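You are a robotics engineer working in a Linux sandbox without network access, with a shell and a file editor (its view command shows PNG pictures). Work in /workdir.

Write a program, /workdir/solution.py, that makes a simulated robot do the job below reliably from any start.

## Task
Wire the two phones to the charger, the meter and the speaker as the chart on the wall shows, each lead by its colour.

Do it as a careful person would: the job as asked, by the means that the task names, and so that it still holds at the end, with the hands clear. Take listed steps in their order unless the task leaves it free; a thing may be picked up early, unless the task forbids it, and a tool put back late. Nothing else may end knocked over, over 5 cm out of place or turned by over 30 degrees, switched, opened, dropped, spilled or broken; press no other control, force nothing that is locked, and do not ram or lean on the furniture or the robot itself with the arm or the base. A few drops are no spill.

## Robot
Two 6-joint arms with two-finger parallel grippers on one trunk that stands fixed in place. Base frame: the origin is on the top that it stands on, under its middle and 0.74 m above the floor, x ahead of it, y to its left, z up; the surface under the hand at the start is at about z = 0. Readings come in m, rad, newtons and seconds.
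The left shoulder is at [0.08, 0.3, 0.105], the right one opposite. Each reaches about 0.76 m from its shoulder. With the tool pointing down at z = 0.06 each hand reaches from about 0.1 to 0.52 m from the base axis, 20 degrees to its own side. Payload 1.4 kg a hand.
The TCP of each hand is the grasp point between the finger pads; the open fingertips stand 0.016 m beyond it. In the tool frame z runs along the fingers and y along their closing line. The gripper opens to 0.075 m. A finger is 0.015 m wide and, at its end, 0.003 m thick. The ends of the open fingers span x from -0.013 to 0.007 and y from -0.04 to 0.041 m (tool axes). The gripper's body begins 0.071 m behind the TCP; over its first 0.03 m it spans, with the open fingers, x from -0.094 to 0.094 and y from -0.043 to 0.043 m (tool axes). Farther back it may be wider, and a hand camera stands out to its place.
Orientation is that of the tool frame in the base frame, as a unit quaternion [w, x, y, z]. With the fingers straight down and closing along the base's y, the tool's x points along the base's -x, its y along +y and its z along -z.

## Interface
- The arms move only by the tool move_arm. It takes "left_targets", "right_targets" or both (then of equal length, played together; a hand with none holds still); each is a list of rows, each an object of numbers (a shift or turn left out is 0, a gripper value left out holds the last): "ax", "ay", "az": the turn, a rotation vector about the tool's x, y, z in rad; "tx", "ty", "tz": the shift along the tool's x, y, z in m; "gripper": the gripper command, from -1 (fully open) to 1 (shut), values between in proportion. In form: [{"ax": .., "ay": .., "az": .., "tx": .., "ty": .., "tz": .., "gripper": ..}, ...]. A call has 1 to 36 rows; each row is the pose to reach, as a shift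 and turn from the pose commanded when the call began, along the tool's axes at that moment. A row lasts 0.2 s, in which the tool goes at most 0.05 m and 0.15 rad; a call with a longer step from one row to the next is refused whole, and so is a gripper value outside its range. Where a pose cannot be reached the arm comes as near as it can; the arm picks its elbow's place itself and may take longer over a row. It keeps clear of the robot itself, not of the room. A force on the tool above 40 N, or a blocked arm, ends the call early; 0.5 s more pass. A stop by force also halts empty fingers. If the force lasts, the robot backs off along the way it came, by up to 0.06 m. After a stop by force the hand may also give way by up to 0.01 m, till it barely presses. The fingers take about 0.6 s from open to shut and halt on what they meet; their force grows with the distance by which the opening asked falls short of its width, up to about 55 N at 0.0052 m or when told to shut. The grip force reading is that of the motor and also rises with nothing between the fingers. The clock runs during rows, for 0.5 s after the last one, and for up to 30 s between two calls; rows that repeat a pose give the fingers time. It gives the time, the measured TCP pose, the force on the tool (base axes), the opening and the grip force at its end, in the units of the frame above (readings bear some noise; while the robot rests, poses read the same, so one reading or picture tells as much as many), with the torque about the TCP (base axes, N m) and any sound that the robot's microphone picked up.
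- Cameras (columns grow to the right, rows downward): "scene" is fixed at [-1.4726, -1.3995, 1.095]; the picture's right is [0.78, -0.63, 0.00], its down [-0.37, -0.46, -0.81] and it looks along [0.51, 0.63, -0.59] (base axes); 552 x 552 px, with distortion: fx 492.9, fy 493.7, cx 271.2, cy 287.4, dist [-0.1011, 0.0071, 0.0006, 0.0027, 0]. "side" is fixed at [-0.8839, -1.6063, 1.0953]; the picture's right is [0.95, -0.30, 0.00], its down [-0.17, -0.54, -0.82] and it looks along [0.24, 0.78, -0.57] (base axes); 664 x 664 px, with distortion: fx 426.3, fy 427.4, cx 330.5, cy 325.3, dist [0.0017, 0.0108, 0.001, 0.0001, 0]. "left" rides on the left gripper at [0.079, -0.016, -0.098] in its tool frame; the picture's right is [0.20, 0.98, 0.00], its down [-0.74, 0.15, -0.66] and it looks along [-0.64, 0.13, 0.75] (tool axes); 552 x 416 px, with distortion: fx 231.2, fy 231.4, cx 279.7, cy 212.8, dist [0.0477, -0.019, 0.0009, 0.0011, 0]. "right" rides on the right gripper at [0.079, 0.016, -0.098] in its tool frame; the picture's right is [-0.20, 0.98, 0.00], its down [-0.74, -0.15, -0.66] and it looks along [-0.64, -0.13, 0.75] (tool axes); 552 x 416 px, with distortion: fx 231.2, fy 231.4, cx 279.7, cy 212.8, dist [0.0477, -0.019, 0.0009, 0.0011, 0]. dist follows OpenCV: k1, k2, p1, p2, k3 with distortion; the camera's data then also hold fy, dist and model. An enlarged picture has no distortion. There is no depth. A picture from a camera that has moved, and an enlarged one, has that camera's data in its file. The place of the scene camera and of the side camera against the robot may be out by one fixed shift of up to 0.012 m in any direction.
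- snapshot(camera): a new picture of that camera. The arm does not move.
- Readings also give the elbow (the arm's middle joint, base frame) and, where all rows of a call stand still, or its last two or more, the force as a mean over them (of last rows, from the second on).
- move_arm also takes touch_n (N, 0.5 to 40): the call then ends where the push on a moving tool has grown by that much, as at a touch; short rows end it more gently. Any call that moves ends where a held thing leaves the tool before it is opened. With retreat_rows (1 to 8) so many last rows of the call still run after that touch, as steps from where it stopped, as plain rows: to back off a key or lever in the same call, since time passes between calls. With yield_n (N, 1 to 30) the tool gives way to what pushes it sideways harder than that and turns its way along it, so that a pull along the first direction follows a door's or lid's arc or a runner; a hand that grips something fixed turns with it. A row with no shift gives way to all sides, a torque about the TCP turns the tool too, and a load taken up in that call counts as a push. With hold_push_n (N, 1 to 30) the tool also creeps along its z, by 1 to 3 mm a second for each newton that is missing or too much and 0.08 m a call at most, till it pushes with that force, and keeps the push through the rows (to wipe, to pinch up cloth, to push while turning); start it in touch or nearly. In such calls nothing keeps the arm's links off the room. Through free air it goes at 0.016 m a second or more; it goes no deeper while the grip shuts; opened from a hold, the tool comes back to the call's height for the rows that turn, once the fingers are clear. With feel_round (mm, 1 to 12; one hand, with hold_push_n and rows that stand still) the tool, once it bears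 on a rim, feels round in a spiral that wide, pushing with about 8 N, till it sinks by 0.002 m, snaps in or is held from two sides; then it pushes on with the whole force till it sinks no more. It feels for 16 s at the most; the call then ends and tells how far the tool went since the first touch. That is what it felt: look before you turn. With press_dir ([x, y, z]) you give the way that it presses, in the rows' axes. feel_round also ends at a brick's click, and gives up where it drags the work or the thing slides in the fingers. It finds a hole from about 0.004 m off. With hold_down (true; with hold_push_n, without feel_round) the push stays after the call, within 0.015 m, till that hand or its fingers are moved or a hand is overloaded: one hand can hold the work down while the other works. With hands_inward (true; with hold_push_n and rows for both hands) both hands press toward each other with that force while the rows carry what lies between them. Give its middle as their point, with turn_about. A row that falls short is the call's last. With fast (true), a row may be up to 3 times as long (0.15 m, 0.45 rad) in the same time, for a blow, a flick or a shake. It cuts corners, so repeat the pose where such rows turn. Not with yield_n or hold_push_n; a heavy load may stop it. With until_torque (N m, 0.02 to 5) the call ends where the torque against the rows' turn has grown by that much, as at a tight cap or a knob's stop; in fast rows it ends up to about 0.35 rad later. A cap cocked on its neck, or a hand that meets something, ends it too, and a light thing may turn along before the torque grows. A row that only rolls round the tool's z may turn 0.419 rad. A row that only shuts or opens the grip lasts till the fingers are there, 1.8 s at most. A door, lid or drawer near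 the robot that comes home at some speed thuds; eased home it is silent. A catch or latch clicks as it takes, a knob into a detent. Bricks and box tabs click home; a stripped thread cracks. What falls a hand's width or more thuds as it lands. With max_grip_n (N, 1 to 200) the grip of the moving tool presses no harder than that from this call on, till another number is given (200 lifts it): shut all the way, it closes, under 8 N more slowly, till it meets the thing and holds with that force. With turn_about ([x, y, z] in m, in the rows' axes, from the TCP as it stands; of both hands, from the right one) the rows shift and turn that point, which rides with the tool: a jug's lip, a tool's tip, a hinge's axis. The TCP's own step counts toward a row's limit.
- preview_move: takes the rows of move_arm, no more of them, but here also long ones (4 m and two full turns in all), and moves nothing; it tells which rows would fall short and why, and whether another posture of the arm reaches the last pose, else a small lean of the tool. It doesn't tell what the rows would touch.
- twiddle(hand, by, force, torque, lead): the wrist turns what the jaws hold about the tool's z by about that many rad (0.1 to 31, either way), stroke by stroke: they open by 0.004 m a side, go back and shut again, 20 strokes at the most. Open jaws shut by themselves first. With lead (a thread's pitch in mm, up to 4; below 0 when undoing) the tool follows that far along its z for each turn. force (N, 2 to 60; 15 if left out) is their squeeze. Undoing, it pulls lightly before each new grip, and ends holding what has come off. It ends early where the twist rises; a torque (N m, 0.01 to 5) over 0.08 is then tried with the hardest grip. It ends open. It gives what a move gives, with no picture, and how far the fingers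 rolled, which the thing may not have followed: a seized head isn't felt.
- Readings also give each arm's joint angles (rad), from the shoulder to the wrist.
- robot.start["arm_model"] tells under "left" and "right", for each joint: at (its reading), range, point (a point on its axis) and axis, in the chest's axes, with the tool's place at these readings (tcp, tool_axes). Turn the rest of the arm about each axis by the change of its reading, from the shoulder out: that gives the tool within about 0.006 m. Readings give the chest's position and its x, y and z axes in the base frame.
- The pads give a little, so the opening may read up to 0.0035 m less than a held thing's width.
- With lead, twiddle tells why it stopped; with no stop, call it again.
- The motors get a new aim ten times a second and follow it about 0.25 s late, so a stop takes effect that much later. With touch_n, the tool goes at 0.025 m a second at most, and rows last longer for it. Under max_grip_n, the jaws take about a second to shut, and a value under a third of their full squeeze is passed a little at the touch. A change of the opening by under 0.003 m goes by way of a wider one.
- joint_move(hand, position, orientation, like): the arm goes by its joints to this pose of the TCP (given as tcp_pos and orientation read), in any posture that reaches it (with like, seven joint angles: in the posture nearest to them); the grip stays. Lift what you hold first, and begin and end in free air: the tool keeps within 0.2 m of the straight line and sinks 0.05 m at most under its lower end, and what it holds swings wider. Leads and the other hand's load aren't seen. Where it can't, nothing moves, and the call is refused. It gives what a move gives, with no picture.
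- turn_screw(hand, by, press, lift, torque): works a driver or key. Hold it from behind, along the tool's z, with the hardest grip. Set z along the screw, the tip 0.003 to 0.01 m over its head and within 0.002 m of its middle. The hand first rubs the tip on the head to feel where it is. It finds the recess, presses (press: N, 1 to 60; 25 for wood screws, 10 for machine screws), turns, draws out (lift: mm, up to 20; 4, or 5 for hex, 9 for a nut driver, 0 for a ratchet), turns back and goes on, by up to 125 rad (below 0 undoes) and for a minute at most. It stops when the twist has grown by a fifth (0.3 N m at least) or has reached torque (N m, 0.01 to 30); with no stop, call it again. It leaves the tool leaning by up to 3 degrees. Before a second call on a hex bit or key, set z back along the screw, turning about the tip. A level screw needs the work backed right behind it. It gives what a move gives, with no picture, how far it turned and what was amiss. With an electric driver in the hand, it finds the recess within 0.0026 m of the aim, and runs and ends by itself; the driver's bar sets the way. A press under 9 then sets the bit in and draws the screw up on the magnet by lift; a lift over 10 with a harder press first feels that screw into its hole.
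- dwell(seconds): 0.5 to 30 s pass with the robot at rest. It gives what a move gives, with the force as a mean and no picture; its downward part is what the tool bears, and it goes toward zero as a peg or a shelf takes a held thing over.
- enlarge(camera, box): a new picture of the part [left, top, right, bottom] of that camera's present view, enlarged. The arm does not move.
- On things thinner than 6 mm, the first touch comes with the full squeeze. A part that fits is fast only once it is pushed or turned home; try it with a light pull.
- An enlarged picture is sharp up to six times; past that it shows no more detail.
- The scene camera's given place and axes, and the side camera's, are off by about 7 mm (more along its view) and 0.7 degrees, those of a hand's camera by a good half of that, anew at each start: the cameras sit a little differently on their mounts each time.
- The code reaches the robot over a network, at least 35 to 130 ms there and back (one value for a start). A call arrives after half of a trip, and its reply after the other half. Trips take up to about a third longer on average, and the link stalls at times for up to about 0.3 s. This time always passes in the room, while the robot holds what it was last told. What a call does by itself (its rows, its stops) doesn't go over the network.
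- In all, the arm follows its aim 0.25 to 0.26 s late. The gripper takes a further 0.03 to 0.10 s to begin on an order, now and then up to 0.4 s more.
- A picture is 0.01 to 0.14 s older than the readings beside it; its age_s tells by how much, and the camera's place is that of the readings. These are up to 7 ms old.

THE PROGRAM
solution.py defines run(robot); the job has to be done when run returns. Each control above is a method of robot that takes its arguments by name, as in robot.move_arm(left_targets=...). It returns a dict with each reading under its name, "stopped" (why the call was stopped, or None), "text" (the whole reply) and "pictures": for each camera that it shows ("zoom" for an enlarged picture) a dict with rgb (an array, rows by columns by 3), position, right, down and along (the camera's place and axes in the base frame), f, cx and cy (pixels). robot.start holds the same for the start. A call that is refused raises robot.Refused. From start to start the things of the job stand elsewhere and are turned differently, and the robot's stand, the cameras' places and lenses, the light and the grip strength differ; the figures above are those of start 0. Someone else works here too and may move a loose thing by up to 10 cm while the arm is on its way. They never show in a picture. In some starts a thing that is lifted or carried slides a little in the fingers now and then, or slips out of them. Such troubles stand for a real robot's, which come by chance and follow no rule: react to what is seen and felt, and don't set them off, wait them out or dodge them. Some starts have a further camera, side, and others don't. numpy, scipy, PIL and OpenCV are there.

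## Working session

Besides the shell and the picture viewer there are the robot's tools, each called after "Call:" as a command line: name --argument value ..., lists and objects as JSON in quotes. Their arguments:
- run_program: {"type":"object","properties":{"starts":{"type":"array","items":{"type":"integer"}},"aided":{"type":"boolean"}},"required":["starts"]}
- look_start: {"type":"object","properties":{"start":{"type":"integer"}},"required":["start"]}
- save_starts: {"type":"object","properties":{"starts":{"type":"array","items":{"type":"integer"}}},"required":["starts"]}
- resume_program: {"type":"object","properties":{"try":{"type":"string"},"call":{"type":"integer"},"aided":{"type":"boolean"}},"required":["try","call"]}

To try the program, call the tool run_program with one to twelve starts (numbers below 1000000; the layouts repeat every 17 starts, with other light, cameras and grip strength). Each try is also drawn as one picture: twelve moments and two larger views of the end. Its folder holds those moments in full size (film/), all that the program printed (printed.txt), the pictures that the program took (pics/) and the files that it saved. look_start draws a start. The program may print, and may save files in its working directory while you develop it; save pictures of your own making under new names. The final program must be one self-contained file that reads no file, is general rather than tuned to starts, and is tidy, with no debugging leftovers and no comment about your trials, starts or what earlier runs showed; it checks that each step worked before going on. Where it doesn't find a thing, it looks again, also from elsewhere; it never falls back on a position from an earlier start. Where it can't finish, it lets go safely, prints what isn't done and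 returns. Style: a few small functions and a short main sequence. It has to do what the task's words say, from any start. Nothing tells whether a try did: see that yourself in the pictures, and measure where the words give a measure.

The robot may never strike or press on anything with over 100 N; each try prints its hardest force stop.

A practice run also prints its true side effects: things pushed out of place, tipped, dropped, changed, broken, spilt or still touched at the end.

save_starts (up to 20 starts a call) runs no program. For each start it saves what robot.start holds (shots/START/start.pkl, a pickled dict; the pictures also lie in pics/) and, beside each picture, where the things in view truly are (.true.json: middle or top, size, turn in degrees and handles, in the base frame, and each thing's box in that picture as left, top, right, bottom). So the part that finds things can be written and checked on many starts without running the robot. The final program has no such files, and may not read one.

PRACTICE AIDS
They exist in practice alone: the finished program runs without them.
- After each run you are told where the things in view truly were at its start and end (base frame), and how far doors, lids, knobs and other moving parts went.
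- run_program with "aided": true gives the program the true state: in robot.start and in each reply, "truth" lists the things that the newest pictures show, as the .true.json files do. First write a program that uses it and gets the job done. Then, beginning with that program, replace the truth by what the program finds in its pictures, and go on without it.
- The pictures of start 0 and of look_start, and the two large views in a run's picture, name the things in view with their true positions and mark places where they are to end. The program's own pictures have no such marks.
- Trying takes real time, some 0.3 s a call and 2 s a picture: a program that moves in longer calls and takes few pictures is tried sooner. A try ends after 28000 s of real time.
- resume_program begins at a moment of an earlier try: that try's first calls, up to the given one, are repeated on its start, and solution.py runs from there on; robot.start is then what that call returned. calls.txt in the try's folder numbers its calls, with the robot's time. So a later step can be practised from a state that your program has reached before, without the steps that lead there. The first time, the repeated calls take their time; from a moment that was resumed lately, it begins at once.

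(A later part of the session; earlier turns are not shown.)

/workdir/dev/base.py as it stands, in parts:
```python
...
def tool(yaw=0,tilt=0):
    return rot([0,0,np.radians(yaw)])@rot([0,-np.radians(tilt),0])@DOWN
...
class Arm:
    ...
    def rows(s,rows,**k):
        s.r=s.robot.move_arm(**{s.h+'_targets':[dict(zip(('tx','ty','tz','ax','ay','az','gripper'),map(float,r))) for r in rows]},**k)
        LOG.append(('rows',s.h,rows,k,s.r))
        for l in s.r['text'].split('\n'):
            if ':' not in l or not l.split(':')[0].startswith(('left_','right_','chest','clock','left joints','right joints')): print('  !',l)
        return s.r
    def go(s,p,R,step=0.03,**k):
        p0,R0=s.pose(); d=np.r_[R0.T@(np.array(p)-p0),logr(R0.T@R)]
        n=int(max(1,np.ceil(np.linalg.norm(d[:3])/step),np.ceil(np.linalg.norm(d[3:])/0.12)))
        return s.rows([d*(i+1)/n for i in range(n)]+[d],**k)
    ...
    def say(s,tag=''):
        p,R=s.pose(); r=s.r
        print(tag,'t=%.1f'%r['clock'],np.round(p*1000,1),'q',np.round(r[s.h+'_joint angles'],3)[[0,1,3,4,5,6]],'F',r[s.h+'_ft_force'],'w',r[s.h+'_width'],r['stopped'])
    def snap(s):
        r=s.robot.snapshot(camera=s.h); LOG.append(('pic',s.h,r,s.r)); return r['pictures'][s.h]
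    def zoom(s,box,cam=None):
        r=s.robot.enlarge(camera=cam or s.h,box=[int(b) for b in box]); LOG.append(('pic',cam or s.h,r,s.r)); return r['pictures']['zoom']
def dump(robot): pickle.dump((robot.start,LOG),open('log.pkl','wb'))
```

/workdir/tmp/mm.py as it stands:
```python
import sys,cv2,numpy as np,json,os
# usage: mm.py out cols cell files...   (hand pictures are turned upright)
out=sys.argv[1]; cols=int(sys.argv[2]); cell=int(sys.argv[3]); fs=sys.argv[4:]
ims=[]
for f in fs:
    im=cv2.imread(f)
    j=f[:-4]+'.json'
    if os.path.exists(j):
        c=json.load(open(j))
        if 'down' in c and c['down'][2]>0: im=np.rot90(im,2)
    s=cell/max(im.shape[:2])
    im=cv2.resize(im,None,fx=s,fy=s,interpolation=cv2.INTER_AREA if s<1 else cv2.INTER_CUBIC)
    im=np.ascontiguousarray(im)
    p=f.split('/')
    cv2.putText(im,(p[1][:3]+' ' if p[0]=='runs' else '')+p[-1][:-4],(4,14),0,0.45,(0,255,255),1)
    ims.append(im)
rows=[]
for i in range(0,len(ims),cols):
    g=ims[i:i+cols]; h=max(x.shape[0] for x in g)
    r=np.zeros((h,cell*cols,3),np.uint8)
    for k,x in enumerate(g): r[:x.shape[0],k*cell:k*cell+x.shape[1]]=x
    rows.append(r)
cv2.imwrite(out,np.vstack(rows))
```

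View /workdir/tmp/a.png

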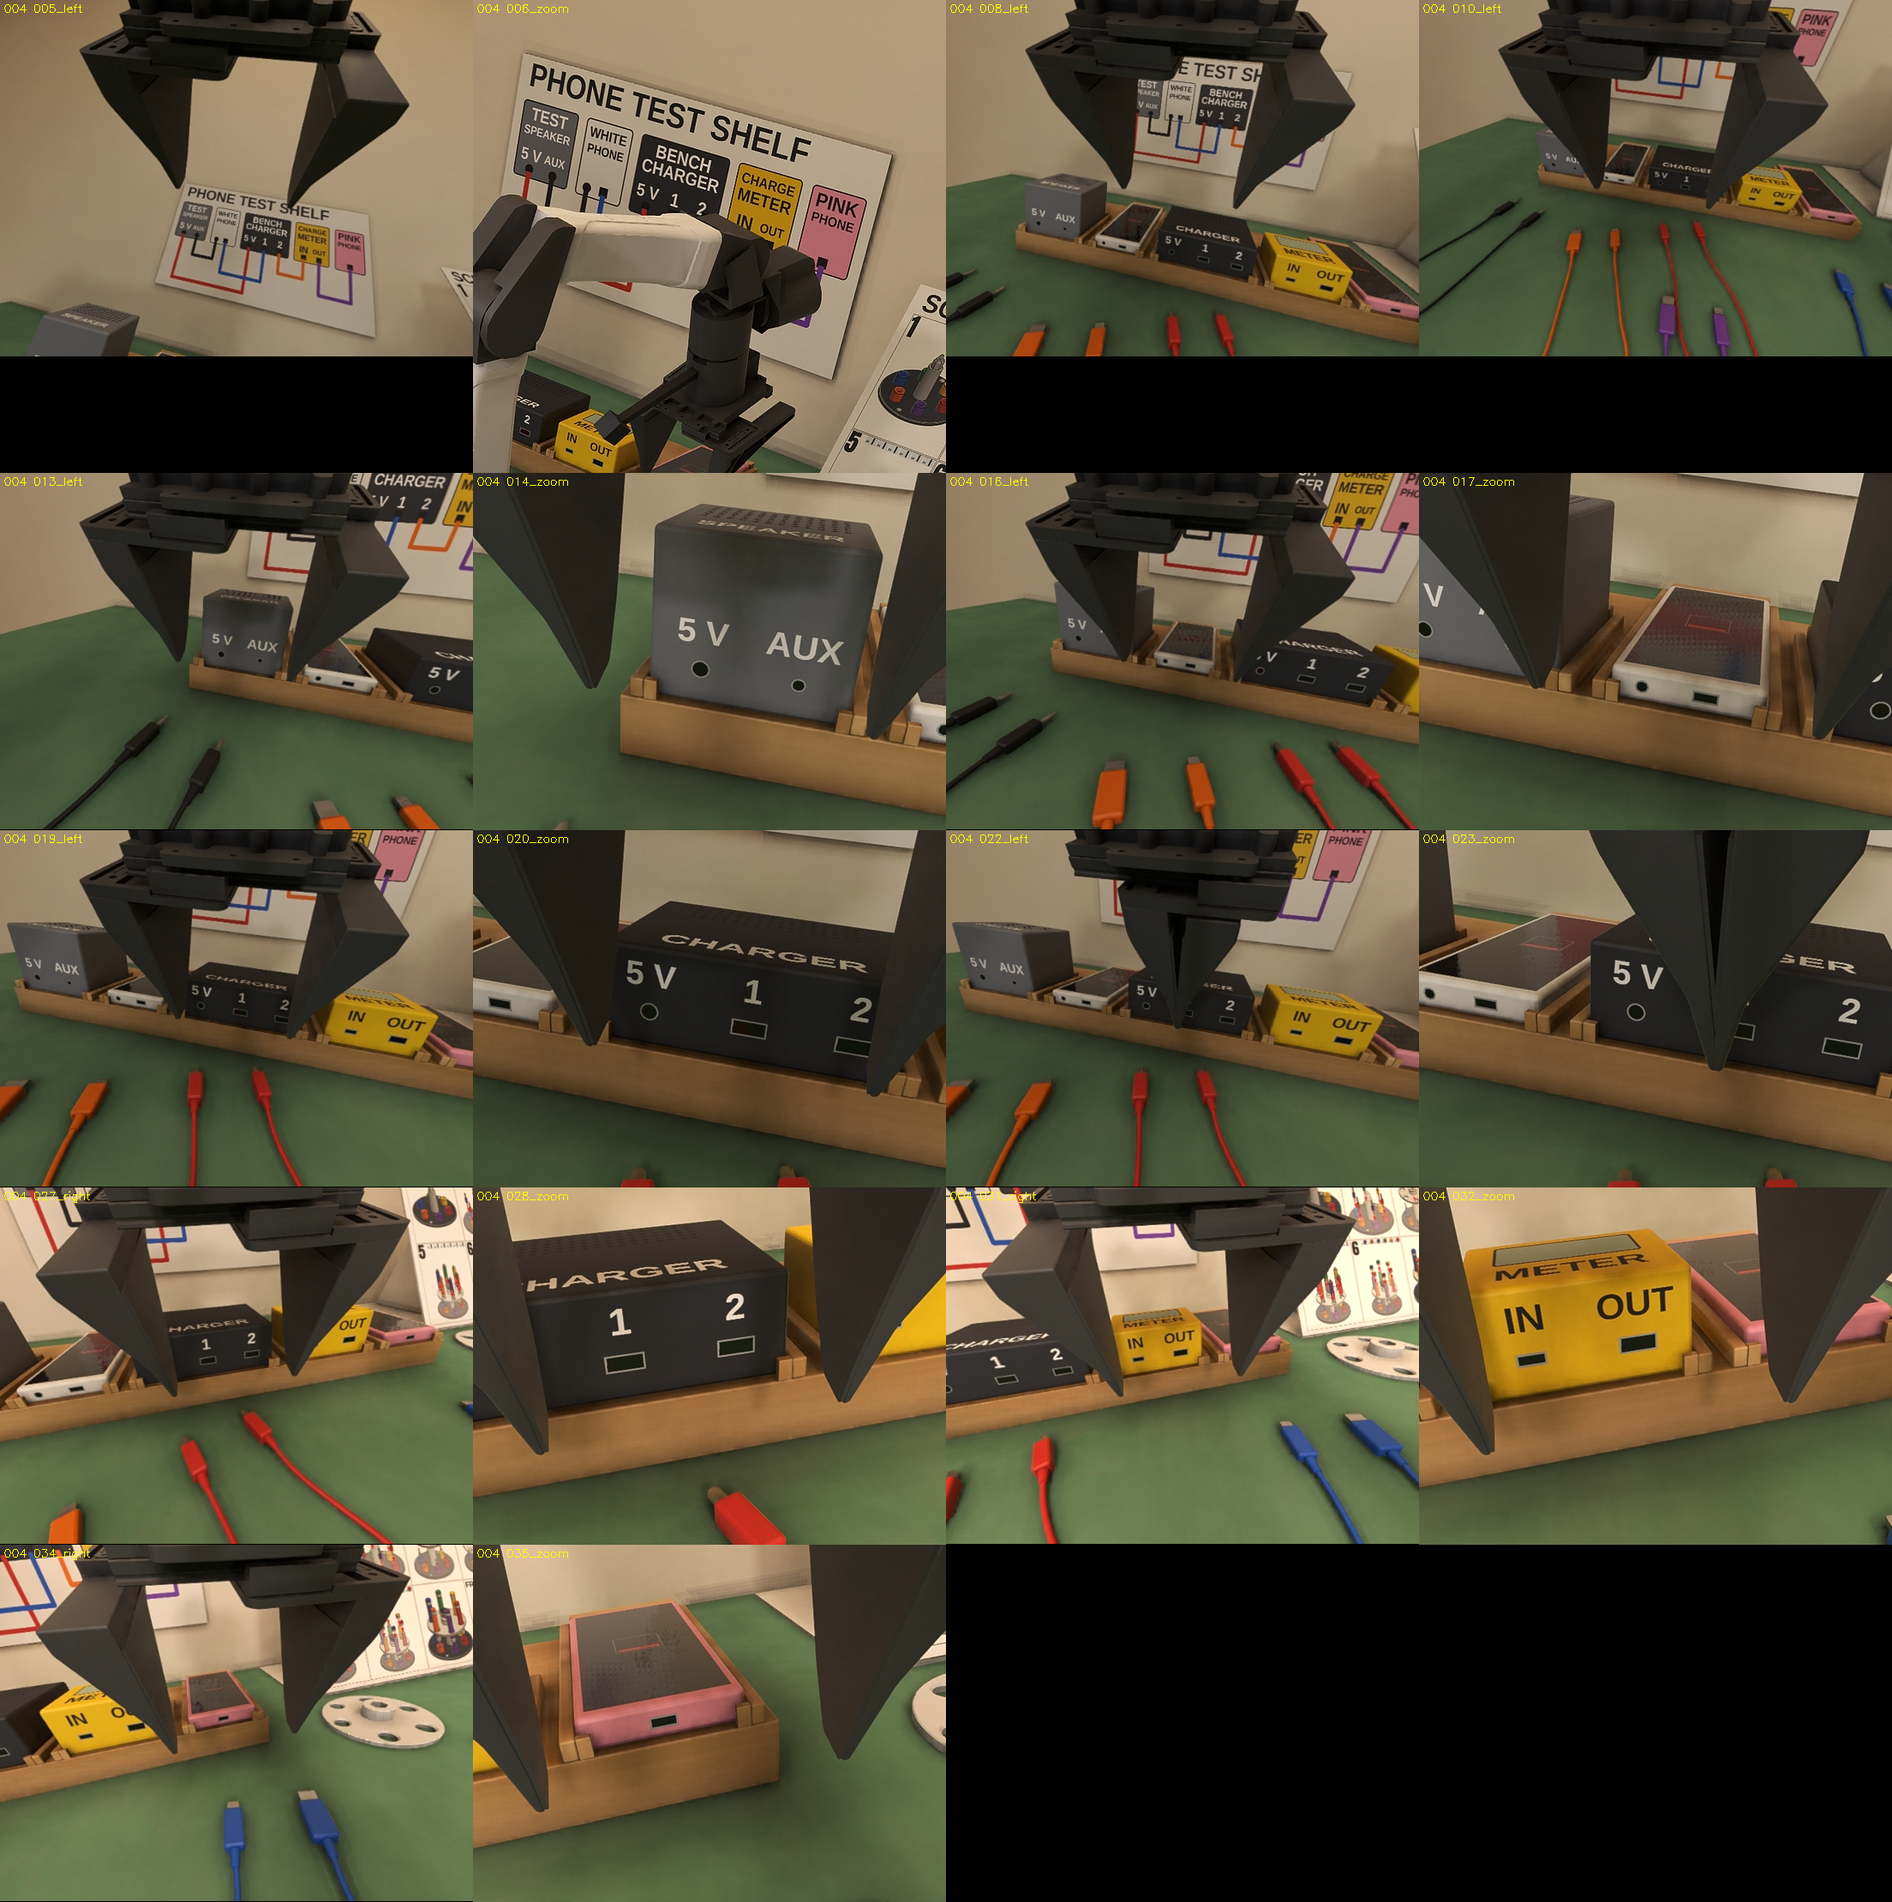

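```bash
cd /workdir; cat > dev/e2.py <<'E'
def proj(c,P):
    d=np.array(P)-c['position']; z=d@c['along']; return np.array([c['cx']+c['f']*(d@c['right'])/z,c['cy']+c['f']*(d@c['down'])/z])
def run(robot):
    L=Arm(robot,'left'); Rr=Arm(robot,'right')
    T={t['name']:t for t in robot.start['truth']}
    y0=T['test speaker']['centre'][1]-0.175 if 'test speaker' in T else 0
    x0=T['test speaker']['centre'][0]-0.035 if 'test speaker' in T else 0.464
    Rr.go([0.32,-0.35,0.15],tool(0,20))
    L.go([0.33,0.15,0.2],tool(0,40))
    L.go([0.33,0.05,0.22],tool(0,58)); L.snap()
    L.go([0.30,0.10,0.17],tool(0,25)); L.snap()
    L.go([0.25,0.15,0.15],tool(0,0)); L.snap()
    L.go([0.25,0.30,0.15],tool(0,0)); L.snap()
    Rr.go([0.25,-0.15,0.15],tool(0,0)); Rr.snap()
    Rr.go([0.30,-0.05,0.17],tool(0,25)); Rr.snap()
    dump(robot)
E
cat dev/base.py dev/e2.py > solution.py
```

```text
(no output)
```

Call:
run_program --starts '[1,2,6,7,10,11,12,15]' --aided true

```text
start 1: the program ran to its end; ended at 15 s after 14 calls; force stops 0; side effects: none; picture: runs/005_start1/film.png
truly, at the start (base frame, m): black lead middle [0.18, 0.291, 0.002]; black plug middle [0.288, 0.297, 0.005], turned -101.0 degrees; black plug middle [0.278, 0.244, 0.005], turned -101.0 degrees; orange lead middle [0.27, 0.152, 0.004]; orange plug middle [0.357, 0.213, 0.005], turned -70.0 degrees; orange plug middle [0.374, 0.162, 0.004], turned -70.0 degrees; red lead middle [0.252, 0.093, 0.002]; red plug middle [0.358, 0.1, 0.006], turned -101.0 degrees; red plug middle [0.348, 0.047, 0.006], turned -101.0 degrees; purple lead middle [0.254, -0.025, 0.002]; purple plug middle [0.359, -0.037, 0.005], turned -111.0 degrees; purple plug middle [0.339, -0.087, 0.004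], turned -111.0 degrees; blue lead middle [0.254, -0.23, 0.002]; blue plug middle [0.342, -0.172, 0.004], turned -72.0 degrees; blue plug middle [0.36, -0.223, 0.005], turned -72.0 degrees; test speaker middle [0.499, 0.275, 0.066], turned -90.0 degrees
truly, at the end (base frame, m): black lead middle [0.18, 0.291, 0.002]; black plug middle [0.288, 0.297, 0.005], turned -101.0 degrees; black plug middle [0.278, 0.244, 0.005], turned -101.0 degrees; orange lead middle [0.27, 0.152, 0.004]; orange plug middle [0.357, 0.213, 0.005], turned -70.0 degrees; orange plug middle [0.374, 0.162, 0.004], turned -70.0 degrees; red lead middle [0.252, 0.093, 0.002]; red plug middle [0.358, 0.1, 0.006], turned -101.0 degrees; red plug middle [0.348, 0.047, 0.006], turned -101.0 degrees; purple lead middle [0.254, -0.025, 0.002]; purple plug middle [0.359, -0.037, 0.005], turned -111.0 degrees; purple plug middle [0.339, -0.087, 0.004], turned -111.0 degrees; blue lead middle [0.254, -0.23, 0.002]; blue plug middle [0.342, -0.172, 0.004], turned -72.0 degrees; blue plug middle [0.36, -0.223, 0.005], turned -72.0 degrees; charge meter middle [0.494, -0.066, 0.052], turned -90.0 degrees

start 2: the program ran to its end; ended at 16 s after 14 calls; force stops 0; side effects: none; picture: runs/005_start2/film.png
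truly, at the start (base frame, m): black lead middle [0.298, 0.386, 0.002]; black plug middle [0.404, 0.365, 0.005], turned -116.0 degrees; black plug middle [0.381, 0.316, 0.005], turned -116.0 degrees; orange lead middle [0.307, 0.206, 0.002]; orange plug middle [0.406, 0.244, 0.005], turned -84.0 degrees; orange plug middle [0.411, 0.19, 0.004], turned -84.0 degrees; red lead middle [0.241, 0.119, 0.002]; red plug middle [0.348, 0.123, 0.006], turned -103.0 degrees; red plug middle [0.336, 0.07, 0.006], turned -103.0 degrees; purple lead middle [0.292, 0.038, 0.002]; blue lead middle [0.206, -0.087, 0.002]; test speaker middle [0.499, 0.325, 0.066], turned -90.0 degrees; lock knob middle [0.365, -0.33, 0.009], turned -90.0 degrees; guide disc middle [0.46, -0.285, 0.009], turned -90.0 degrees; purple swivel cap middle [0.308, -0.278, 0.007], turned -90.0 degrees; green swivel cap middle [0.308, -0.326, 0.007], turned -90.0 degrees
truly, at the end (base frame, m): black lead middle [0.298, 0.386, 0.002]; black plug middle [0.404, 0.365, 0.005], turned -116.0 degrees; black plug middle [0.381, 0.316, 0.005], turned -116.0 degrees; orange lead middle [0.307, 0.206, 0.002]; orange plug middle [0.406, 0.244, 0.005], turned -84.0 degrees; orange plug middle [0.411, 0.19, 0.004], turned -84.0 degrees; red lead middle [0.241, 0.119, 0.002]; red plug middle [0.348, 0.123, 0.006], turned -103.0 degrees; red plug middle [0.336, 0.07, 0.006], turned -103.0 degrees; purple lead middle [0.292, 0.038, 0.002]; purple plug middle [0.4, 0.031, 0.005], turned -114.0 degrees; purple plug middle [0.377, -0.018, 0.004], turned -114.0 degrees; blue lead middle [0.206, -0.087, 0.002]; blue plug middle [0.31, -0.081, 0.004], turned -102.0 degrees; blue plug middle [0.3, -0.135, 0.005], turned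 -102.0 degrees; charge meter middle [0.494, -0.016, 0.052], turned -90.0 degrees

start 6: the program ran to its end; ended at 16 s after 14 calls; force stops 0; side effects: none; picture: runs/005_start6/film.png
truly, at the start (base frame, m): black lead middle [0.234, 0.336, 0.002]; black plug middle [0.34, 0.361, 0.005], turned -91.0 degrees; black plug middle [0.339, 0.307, 0.005], turned -91.0 degrees; orange lead middle [0.197, 0.113, 0.002]; orange plug middle [0.274, 0.186, 0.005], turned -61.0 degrees; orange plug middle [0.298, 0.138, 0.004], turned -61.0 degrees; red lead middle [0.199, 0.014, 0.002]; red plug middle [0.275, 0.088, 0.006], turned -61.0 degrees; red plug middle [0.302, 0.041, 0.006], turned -61.0 degrees; purple lead middle [0.228, -0.091, 0.002]; purple plug middle [0.32, -0.04, 0.005], turned -75.0 degrees; purple plug middle [0.332, -0.092, 0.004], turned -75.0 degrees; blue lead middle [0.244, -0.206, 0.002]; blue plug middle [0.322, -0.136, 0.004], turned -63.0 degrees; blue plug middle [0.347, -0.184, 0.005], turned -63.0 degrees; test speaker middle [0.449, 0.275, 0.066], turned -90.0 degrees
truly, at the end (base frame, m): black lead middle [0.234, 0.336, 0.002]; black plug middle [0.34, 0.361, 0.005], turned -91.0 degrees; black plug middle [0.339, 0.307, 0.005], turned -91.0 degrees; orange lead middle [0.197, 0.113, 0.002]; orange plug middle [0.274, 0.186, 0.005], turned -61.0 degrees; orange plug middle [0.298, 0.138, 0.004], turned -61.0 degrees; red lead middle [0.199, 0.014, 0.002]; red plug middle [0.275, 0.088, 0.006], turned -61.0 degrees; red plug middle [0.302, 0.041, 0.006], turned -61.0 degrees; purple lead middle [0.228, -0.091, 0.002]; purple plug middle [0.32, -0.04, 0.005], turned -75.0 degrees; purple plug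 middle [0.332, -0.092, 0.004], turned -75.0 degrees; blue lead middle [0.244, -0.206, 0.002]; blue plug middle [0.322, -0.136, 0.004], turned -63.0 degrees; blue plug middle [0.347, -0.184, 0.005], turned -63.0 degrees; charge meter middle [0.444, -0.066, 0.052], turned -90.0 degrees

start 7: the program ran to its end; ended at 16 s after 14 calls; force stops 0; side effects: none; picture: runs/005_start7/film.png
truly, at the start (base frame, m): black lead middle [0.193, 0.275, 0.003]; black plug middle [0.301, 0.287, 0.005], turned -99.0 degrees; black plug middle [0.293, 0.233, 0.006], turned -98.0 degrees; orange lead middle [0.299, 0.226, 0.002]; orange plug middle [0.404, 0.235, 0.005], turned -100.0 degrees; orange plug middle [0.394, 0.182, 0.004], turned -100.0 degrees; red lead middle [0.283, 0.055, 0.003]; red plug middle [0.365, 0.121, 0.006], turned -68.0 degrees; red plug middle [0.39, 0.072, 0.006], turned -67.0 degrees; purple lead middle [0.26, 0.03, 0.003]; purple plug middle [0.362, 0.013, 0.005], turned -112.0 degrees; purple plug middle [0.342, -0.037, 0.004], turned -111.0 degrees; blue lead middle [0.285, -0.111, 0.002]; blue plug middle [0.387, -0.089, 0.004], turned -93.0 degrees; blue plug middle [0.385, -0.143, 0.005], turned -93.0 degrees; test speaker middle [0.499, 0.325, 0.066], turned -90.0 degrees
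truly, at the end (base frame, m): black lead middle [0.193, 0.275, 0.003]; black plug middle [0.301, 0.287, 0.005], turned -99.0 degrees; black plug middle [0.293, 0.233, 0.006], turned -98.0 degrees; orange lead middle [0.299, 0.226, 0.002]; orange plug middle [0.404, 0.235, 0.005], turned -100.0 degrees; orange plug middle [0.394, 0.182, 0.004], turned -100.0 degrees; red lead middle [0.283, 0.055, 0.003]; red plug middle [0.365, 0.121, 0.006], turned -68.0 degrees; red plug middle [0.39, 0.072, 0.006], turned -67.0 degrees; purple lead middle [0.26, 0.03, 0.003]; purple plug middle [0.362, 0.013, 0.005], turned -112.0 degrees; purple plug middle [0.342, -0.037, 0.004], turned -111.0 degrees; blue lead middle [0.285, -0.111, 0.002]; blue plug middle [0.387, -0.089, 0.004], turned -93.0 degrees; blue plug middle [0.385, -0.143, 0.005], turned -93.0 degrees; charge meter middle [0.494, -0.016, 0.052], turned -90.0 degrees

start 10: the program ran to its end; ended at 16 s after 14 calls; force stops 0; side effects: none; picture: runs/005_start10/film.png
truly, at the start (base frame, m): black lead middle [0.259, 0.362, 0.002]; black plug middle [0.361, 0.4, 0.005], turned -84.0 degrees; black plug middle [0.367, 0.347, 0.005], turned -84.0 degrees; orange lead middle [0.255, 0.258, 0.002]; orange plug middle [0.36, 0.266, 0.005], turned -101.0 degrees; orange plug middle [0.349, 0.213, 0.004], turned -101.0 degrees; red lead middle [0.199, 0.143, 0.002]; red plug middle [0.305, 0.15, 0.006], turned -101.0 degrees; red plug middle [0.295, 0.097, 0.006], turned -101.0 degrees; purple lead middle [0.265, -0.02, 0.002]; purple plug middle [0.357, 0.032, 0.005], turned -75.0 degrees; purple plug middle [0.37, -0.02, 0.004], turned -75.0 degrees; blue lead middle [0.188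, -0.046, 0.003]; blue plug middle [0.288, -0.079, 0.005], turned -124.0 degrees; blue plug middle [0.259, -0.125, 0.005], turned -123.0 degrees; test speaker middle [0.449, 0.325, 0.066], turned -90.0 degrees
truly, at the end (base frame, m): black lead middle [0.259, 0.362, 0.002]; black plug middle [0.361, 0.4, 0.005], turned -84.0 degrees; black plug middle [0.367, 0.347, 0.005], turned -84.0 degrees; orange lead middle [0.255, 0.258, 0.002]; orange plug middle [0.36, 0.266, 0.005], turned -101.0 degrees; orange plug middle [0.349, 0.213, 0.004], turned -101.0 degrees; red lead middle [0.199, 0.143, 0.002]; red plug middle [0.305, 0.15, 0.006], turned -101.0 degrees; red plug middle [0.295, 0.097, 0.006], turned -101.0 degrees; purple lead middle [0.265, -0.02, 0.002]; purple plug middle [0.357, 0.032, 0.005], turned -75.0 degrees; purple plug middle [0.37, -0.02, 0.004], turned -75.0 degrees; blue lead middle [0.188, -0.046, 0.003]; blue plug middle [0.288, -0.079, 0.005], turned -124.0 degrees; blue plug middle [0.259, -0.125, 0.005], turned -123.0 degrees; charge meter middle [0.444, -0.016, 0.052], turned -90.0 degrees

start 11: the program ran to its end; ended at 15 s after 14 calls; force stops 0; side effects: none; picture: runs/005_start11/film.png
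truly, at the start (base frame, m): black lead middle [0.209, 0.402, 0.002]; black plug middle [0.317, 0.411, 0.005], turned -99.0 degrees; black plug middle [0.308, 0.358, 0.005], turned -99.0 degrees; orange lead middle [0.217, 0.273, 0.002]; orange plug middle [0.322, 0.29, 0.005], turned -95.0 degrees; orange plug middle [0.315, 0.237, 0.004], turned -95.0 degrees; red lead middle [0.188, 0.113, 0.003]; purple lead middle [0.206, 0.041, 0.003]; purple plug middle [0.306, 0.063, 0.005], turned -92.0 degrees; purple plug middle [0.308, 0.009, 0.004], turned -93.0 degrees; blue lead middle [0.204, -0.116, 0.002]; test speaker middle [0.449, 0.375, 0.066], turned -90.0 degrees; white phone middle [0.481, 0.278, 0.038], turned -90.0 degrees; guide disc middle [0.41, -0.235, 0.009], turned -90.0 degrees; lock knob middle [0.315, -0.28, 0.009], turned -90.0 degrees; bench charger middle [0.459, 0.16, 0.052], turned -90.0 degrees
truly, at the end (base frame, m): black lead middle [0.209, 0.402, 0.002]; black plug middle [0.317, 0.411, 0.005], turned -99.0 degrees; black plug middle [0.308, 0.358, 0.005], turned -99.0 degrees; orange lead middle [0.217, 0.273, 0.002]; orange plug middle [0.322, 0.29, 0.005], turned -95.0 degrees; orange plug middle [0.315, 0.237, 0.004], turned -95.0 degrees; red lead middle [0.188, 0.113, 0.003]; red plug middle [0.274, 0.176, 0.006], turned -69.0 degrees; red plug middle [0.293, 0.126, 0.006], turned -71.0 degrees; purple lead middle [0.206, 0.041, 0.003]; purple plug middle [0.306, 0.063, 0.005], turned -92.0 degrees; purple plug middle [0.308, 0.009, 0.004], turned -93.0 degrees; blue lead middle [0.204, -0.116, 0.002]; blue plug middle [0.291, -0.059, 0.004], turned -72.0 degrees; blue plug middle [0.309, -0.11, 0.005], turned -72.0 degrees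; charge meter middle [0.444, 0.034, 0.052], turned -90.0 degrees

start 12: the program ran to its end; ended at 15 s after 14 calls; force stops 0; side effects: none; picture: runs/005_start12/film.png
truly, at the start (base frame, m): black lead middle [0.227, 0.231, 0.002]; black plug middle [0.316, 0.272, 0.005], turned -66.0 degrees; black plug middle [0.341, 0.226, 0.005], turned -62.0 degrees; orange lead middle [0.186, 0.21, 0.006]; red lead middle [0.24, 0.166, 0.004]; red plug middle [0.339, 0.163, 0.006], turned -108.0 degrees; red plug middle [0.338, 0.117, 0.006], turned -109.0 degrees; purple lead middle [0.157, 0.004, 0.003]; purple plug middle [0.254, 0.057, 0.005], turned -74.0 degrees; blue lead middle [0.106, -0.069, 0.003]; blue plug middle [0.205, -0.069, 0.004], turned -104.0 degrees; blue plug middle [0.203, -0.118, 0.005], turned -104.0 degrees; test speaker middle [0.449, 0.275, 0.066], turned -90.0 degrees; guide disc middle [0.41, -0.335, 0.009], turned -90.0 degrees; lock knob middle [0.315, -0.38, 0.009], turned -90.0 degrees; white phone middle [0.481, 0.178, 0.038], turned -90.0 degrees
truly, at the end (base frame, m): black lead middle [0.227, 0.231, 0.002]; black plug middle [0.316, 0.272, 0.005], turned -66.0 degrees; black plug middle [0.341, 0.226, 0.005], turned -62.0 degrees; orange lead middle [0.186, 0.21, 0.006]; orange plug middle [0.269, 0.245, 0.007], turned 123.0 degrees; orange plug middle [0.256, 0.138, 0.011], turned 37.0 degrees; red lead middle [0.24, 0.166, 0.004]; red plug middle [0.339, 0.163, 0.006], turned -108.0 degrees; red plug middle [0.338, 0.117, 0.006], turned -109.0 degrees; purple lead middle [0.157, 0.004, 0.003]; purple plug middle [0.254, 0.057, 0.005], turned -74.0 degrees; blue lead middle [0.106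, -0.069, 0.003]; blue plug middle [0.205, -0.069, 0.004], turned -104.0 degrees; blue plug middle [0.203, -0.118, 0.005], turned -104.0 degrees; charge meter middle [0.444, -0.066, 0.052], turned -90.0 degrees; test speaker middle [0.449, 0.275, 0.066], turned -90.0 degrees

start 15: the program ran to its end; ended at 16 s after 14 calls; force stops 0; side effects: none; picture: runs/005_start15/film.png
truly, at the start (base frame, m): black lead middle [0.277, 0.17, 0.003]; black plug middle [0.368, 0.229, 0.005], turned -71.0 degrees; black plug middle [0.386, 0.179, 0.005], turned -71.0 degrees; orange lead middle [0.286, 0.105, 0.003]; orange plug middle [0.391, 0.092, 0.005], turned -110.0 degrees; orange plug middle [0.37, 0.043, 0.004], turned -111.0 degrees; red lead middle [0.258, -0.039, 0.002]; red plug middle [0.364, -0.03, 0.006], turned -100.0 degrees; red plug middle [0.354, -0.083, 0.006], turned -100.0 degrees; purple lead middle [0.286, -0.182, 0.004]; purple plug middle [0.376, -0.132, 0.005], turned -78.0 degrees; purple plug middle [0.392, -0.182, 0.004], turned -80.0 degrees; blue lead middle [0.3, -0.233, 0.002]; blue plug middle [0.401, -0.261, 0.004], turned -120.0 degrees; blue plug middle [0.374, -0.308, 0.005], turned -121.0 degrees; pink phone middle [0.531, -0.263, 0.038], turned -90.0 degrees
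truly, at the end (base frame, m): black lead middle [0.277, 0.17, 0.003]; black plug middle [0.368, 0.229, 0.005], turned -71.0 degrees; black plug middle [0.386, 0.179, 0.005], turned -71.0 degrees; orange lead middle [0.286, 0.105, 0.003]; orange plug middle [0.391, 0.092, 0.005], turned -110.0 degrees; orange plug middle [0.37, 0.043, 0.004], turned -111.0 degrees; red lead middle [0.258, -0.039, 0.002]; red plug middle [0.364, -0.03, 0.006], turned -100.0 degrees; red plug middle [0.354, -0.083, 0.006], turned -100.0 degrees; purple lead middle [0.286, -0.182, 0.004]; purple plug middle [0.376, -0.132, 0.005], turned -78.0 degrees; purple plug middle [0.392, -0.182, 0.004], turned -80.0 degrees; blue lead middle [0.3, -0.233, 0.002]; blue plug middle [0.401, -0.261, 0.004], turned -120.0 degrees; blue plug middle [0.374, -0.308, 0.005], turned -121.0 degrees; bench charger middle [0.509, -0.04, 0.052], turned -90.0 degrees
```

```bash
cd /workdir; ls runs; ls runs/005*/pics; python3 tmp/mm.py tmp/a.png 4 480 $(for d in $(ls -d runs/* | tail -8); do ls $d/pics/*.png | grep -v 000_ | sed -n '1p;3p'; done)
```

```text
002_start0
003_start0
004_start0
005_start1
005_start10
005_start11
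005_start12
005_start15
005_start2
005_start6
005_start7
runs/005_start1/pics:
000_left.json
000_left.png
000_right.json
000_right.png
000_scene.json
000_scene.png
000_side.json
000_side.png
005_left.json
005_left.png
007_left.json
007_left.png
009_left.json
009_left.png
012_left.json
012_left.png
014_right.json
014_right.png
016_right.json
016_right.png

runs/005_start10/pics:
000_left.json
000_left.png
000_right.json
000_right.png
000_scene.json
000_scene.png
000_side.json
000_side.png
005_left.json
005_left.png
007_left.json
007_left.png
009_left.json
009_left.png
012_left.json
012_left.png
014_right.json
014_right.png
016_right.json
016_right.png

runs/005_start11/pics:
000_left.json
000_left.png
000_right.json
000_right.png
000_scene.json
000_scene.png
000_side.json
000_side.png
005_left.json
005_left.png
007_left.json
007_left.png
009_left.json
009_left.png
012_left.json
012_left.png
014_right.json
014_right.png
016_right.json
016_right.png

runs/005_start12/pics:
000_left.json
000_left.png
000_right.json
000_right.png
000_scene.json
000_scene.png
000_side.json
000_side.png
005_left.json
005_left.png
007_left.json
007_left.png
009_left.json
009_left.png
012_left.json
012_left.png
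014_right.json
014_right.png
016_right.json
016_right.png

runs/005_start15/pics:
000_left.json
000_left.png
000_right.json
000_right.png
000_scene.json
000_scene.png
000_side.json
000_side.png
005_left.json
005_left.png
007_left.json
007_left.png
009_left.json
009_left.png
012_left.json
012_left.png
014_right.json
014_right.png
016_right.json
016_right.png

runs/005_start2/pics:
000_left.json
000_left.png
000_right.json
000_right.png
000_scene.json
000_scene.png
000_side.json
000_side.png
005_left.json
005_left.png
007_left.json
007_left.png
009_left.json
009_left.png
012_left.json
012_left.png
014_right.json
014_right.png
016_right.json
016_right.png

runs/005_start6/pics:
000_left.json
000_left.png
000_right.json
000_right.png
000_scene.json
000_scene.png
000_side.json
000_side.png
005_left.json
005_left.png
007_left.json
007_left.png
009_left.json
009_left.png
012_left.json
012_left.png
014_right.json
014_right.png
016_right.json
016_right.png

runs/005_start7/pics:
000_left.json
000_left.png
000_right.json
000_right.png
000_scene.json
000_scene.png
000_side.json
000_side.png
005_left.json
005_left.png
007_left.json
007_left.png
009_left.json
009_left.png
012_left.json
012_left.png
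014_right.json
014_right.png
016_right.json
016_right.png
```

View /workdir/tmp/a.png

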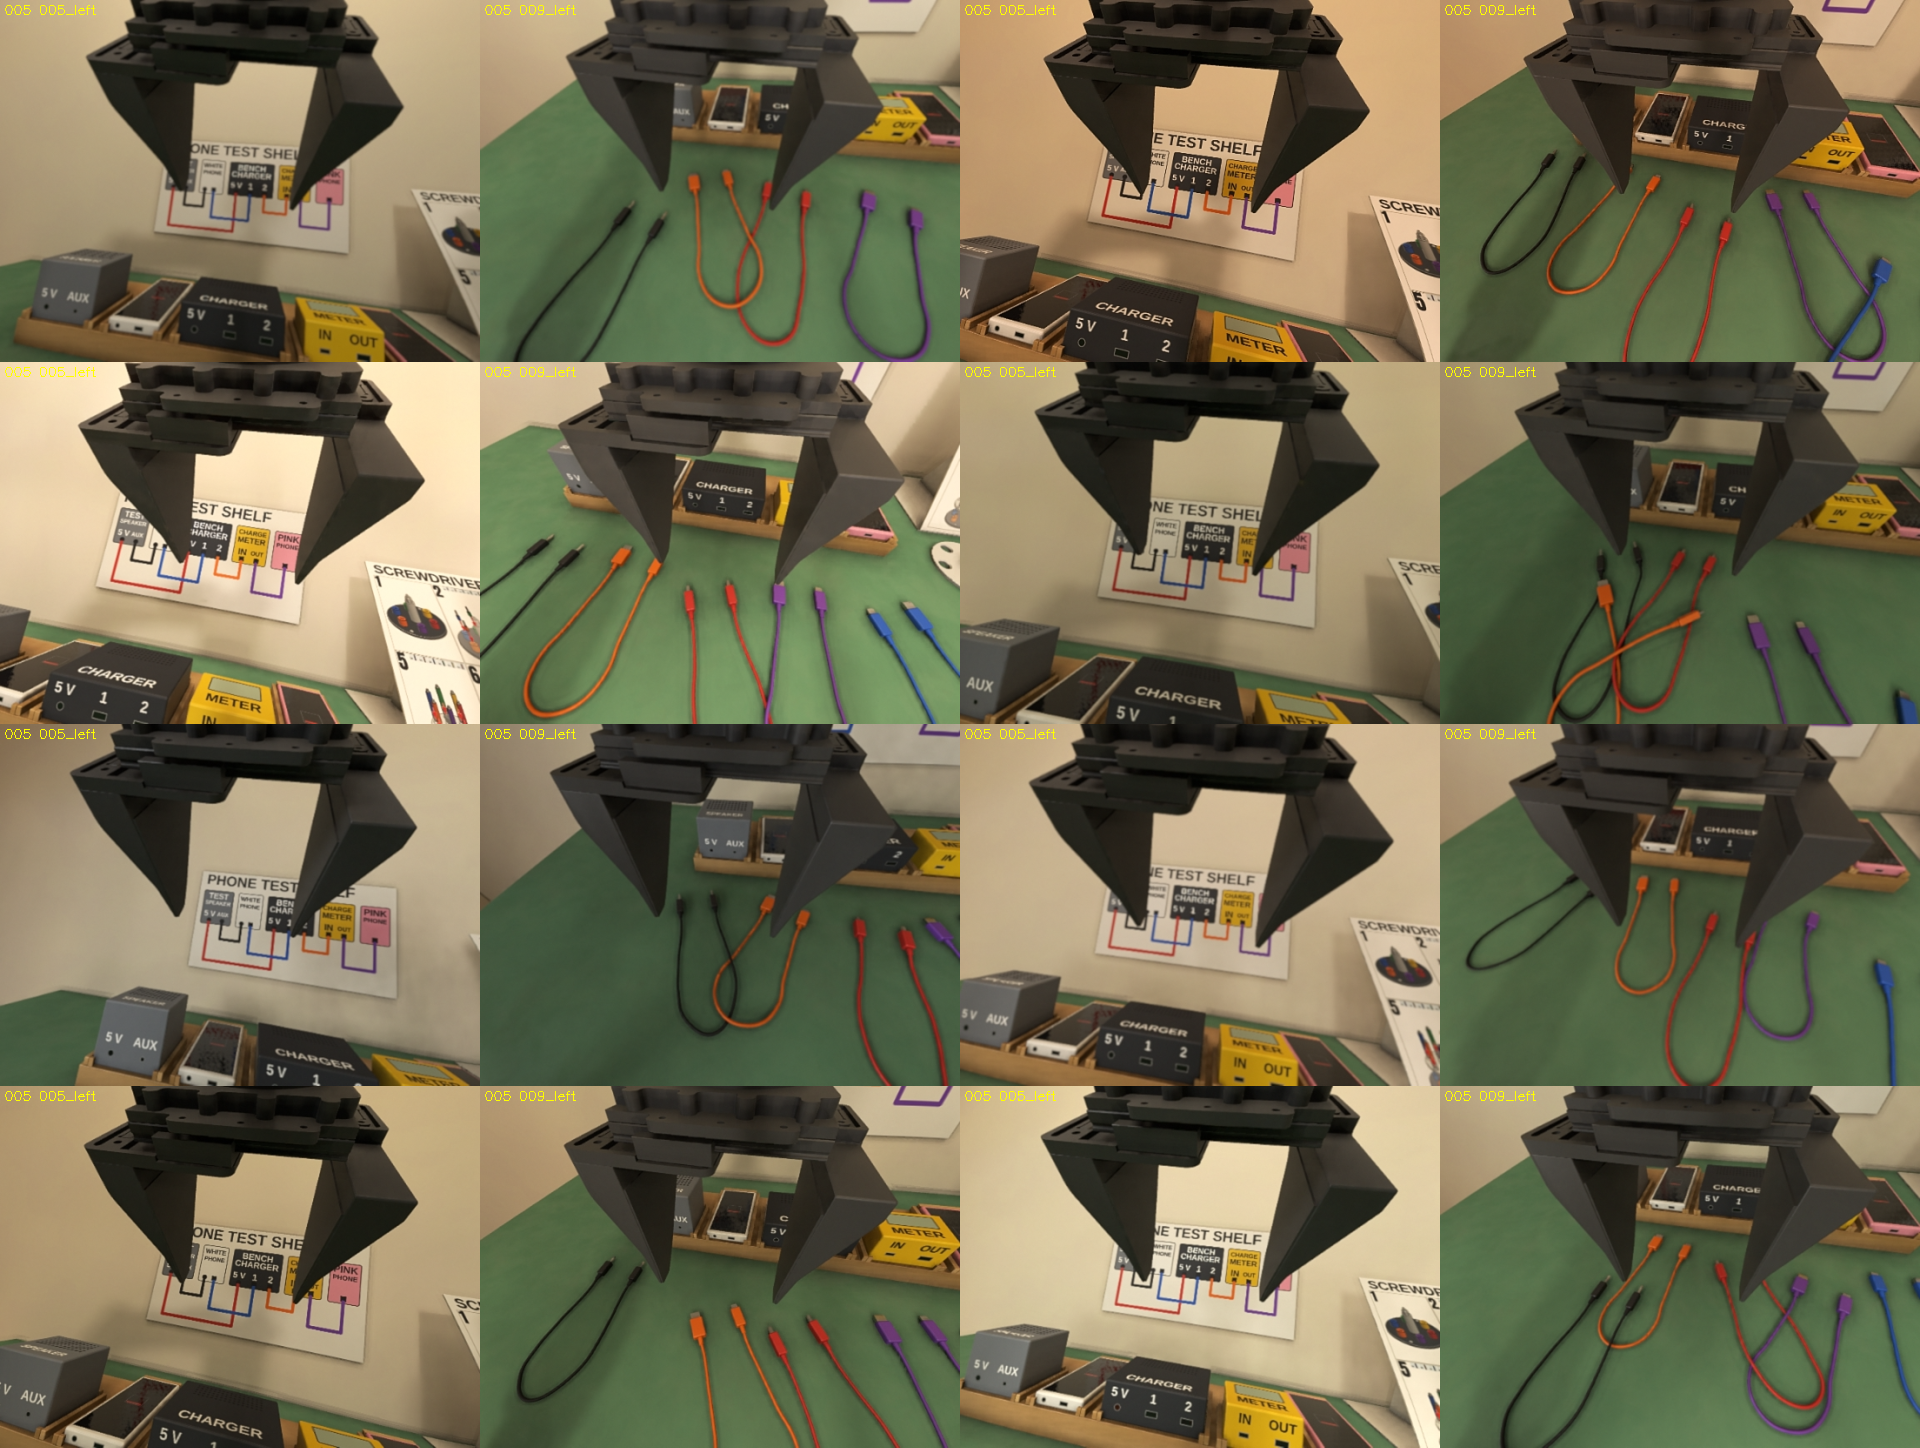

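```bash
cd /workdir
cat > dev/e3.py <<'E'
def run(robot):
    L=Arm(robot,'left'); Rr=Arm(robot,'right')
    Rr.go([0.32,-0.35,0.12],tool(0,20))
    L.go([0.36,0.25,0.1],tool(0,30))
    for y in (0.185,0.088,-0.005):
        L.go([0.425,y,0.058],tool(0,35)); L.say(); L.zoom([20,60,540,400]); L.zoom([200,150,380,285])
    L.go([0.36,0.0,0.10],tool(0,20))
    # plugs from above and from the side
    for p in ([0.396,-0.019],[0.374,0.179]):
        L.go([p[0]-0.01,p[1],0.045],tool(0,0)); L.zoom([240,110,380,215])
        L.go([p[0]-0.01,p[1]+0.01,0.035],tool(-80,30)); L.zoom([230,130,380,242])
        L.go([p[0]-0.01,p[1],0.08],tool(0,10))
    L.go([0.30,0.35,0.12],tool(0,20))
    Rr.go([0.36,-0.2,0.10],tool(0,30))
    for y in (-0.07,-0.176,-0.273):
        Rr.go([0.425,y,0.058],tool(0,35)); Rr.say(); Rr.zoom([20,60,540,400]); Rr.zoom([180,150,360,285])
    Rr.go([0.36,-0.30,0.06],tool(-11,20))
    Rr.go([0.362,-0.302,0.04],tool(-11,20)); Rr.rows([[0]*6+[0.1]]); Rr.snap(); Rr.zoom([170,110,330,230])
    dump(robot)
E
cat dev/base.py dev/e3.py > solution.py
```

```text
(no output)
```

Call:
run_program --starts '[0]' --aided true

```text
start 0: the program ran to its end; ended at 40 s after 38 calls; force stops 0; side effects: none; picture: runs/006_start0/film.png
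truly, at the start (base frame, m): black lead middle [0.278, 0.228, 0.002]; black plug middle [0.386, 0.232, 0.005], turned -102.0 degrees; black plug middle [0.374, 0.179, 0.005], turned -102.0 degrees; orange lead middle [0.263, 0.038, 0.002]; orange plug middle [0.35, 0.099, 0.005], turned -70.0 degrees; red lead middle [0.308, -0.079, 0.003]; red plug middle [0.413, -0.07, 0.006], turned -72.0 degrees; purple lead middle [0.187, -0.07, 0.002]; blue lead middle [0.271, -0.258, 0.002]; blue plug middle [0.375, -0.25, 0.004], turned -101.0 degrees; blue plug middle [0.367, -0.303, 0.005], turned -101.0 degrees; pink phone middle [0.531, -0.263, 0.038], turned -90.0 degrees; test speaker middle [0.499, 0.175, 0.066], turned -90.0 degrees; red swivel cap middle [0.308, -0.38, 0.007], turned -90.0 degrees; charge meter middle [0.494, -0.166, 0.052], turned -90.0 degrees; guide disc middle [0.46, -0.435, 0.009], turned -90.0 degrees
truly, at the end (base frame, m): black lead middle [0.278, 0.228, 0.002]; black plug middle [0.386, 0.232, 0.005], turned -102.0 degrees; black plug middle [0.374, 0.179, 0.005], turned -102.0 degrees; orange lead middle [0.263, 0.038, 0.002]; orange plug middle [0.35, 0.099, 0.005], turned -70.0 degrees; purple lead middle [0.187, -0.07, 0.002]; blue lead middle [0.271, -0.258, 0.002]; blue plug middle [0.375, -0.25, 0.004], turned -101.0 degrees; blue plug middle [0.367, -0.303, 0.005], turned -101.0 degrees; red swivel cap middle [0.308, -0.38, 0.007], turned -90.0 degrees; purple swivel cap middle [0.308, -0.428, 0.007], turned -90.0 degrees; guide disc middle [0.46, -0.435, 0.009], turned -90.0 degrees; pink phone middle [0.531, -0.263, 0.038], turned -90.0 degrees; lock knob middle [0.365, -0.48, 0.009], turned -90.0 degrees; green swivel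 cap middle [0.308, -0.476, 0.007], turned -90.0 degrees; charge meter middle [0.494, -0.166, 0.052], turned -90.0 degrees
 t=4.9 [422.8 186.6  58. ] q [0.36  0.099 2.061 0.4   1.775 0.295] F [0.0, 1.2, 0.0] w 0.0748 None
 t=6.6 [426.   86.7  58.3] q [0.609 0.288 1.824 0.504 1.906 0.515] F [-1.1, 0.1, -0.3] w 0.0748 None
 t=8.3 [425.8  -5.   59.2] q [0.782 0.522 1.477 0.682 1.984 0.686] F [-2.5, 3.5, -0.9] w 0.0748 None
 t=32.6 [424.6 -68.   56.5] q [0.648 0.326 1.778 0.524 1.92  0.552] F [-0.9, -1.0, -0.5] w 0.0749 None
 t=34.3 [ 427.3 -176.4   57.9] q [0.386 0.134 2.018 0.419 1.798 0.328] F [0.9, 0.2, 0.8] w 0.0749 None
 t=36.0 [ 423.8 -273.3   57.2] q [0.086 0.028 2.147 0.358 1.614 0.068] F [0.8, -0.1, -0.4] w 0.0749 None
```

```bash
cd /workdir; d=$(ls -d runs/* | tail -1); python3 tmp/mm.py tmp/a.png 4 500 $(ls $d/pics/*.png | grep -v 000_ | sed -n '2p;4p;6p;7,10p;12p;14p;16,18p')
```

```text
(no output)
```

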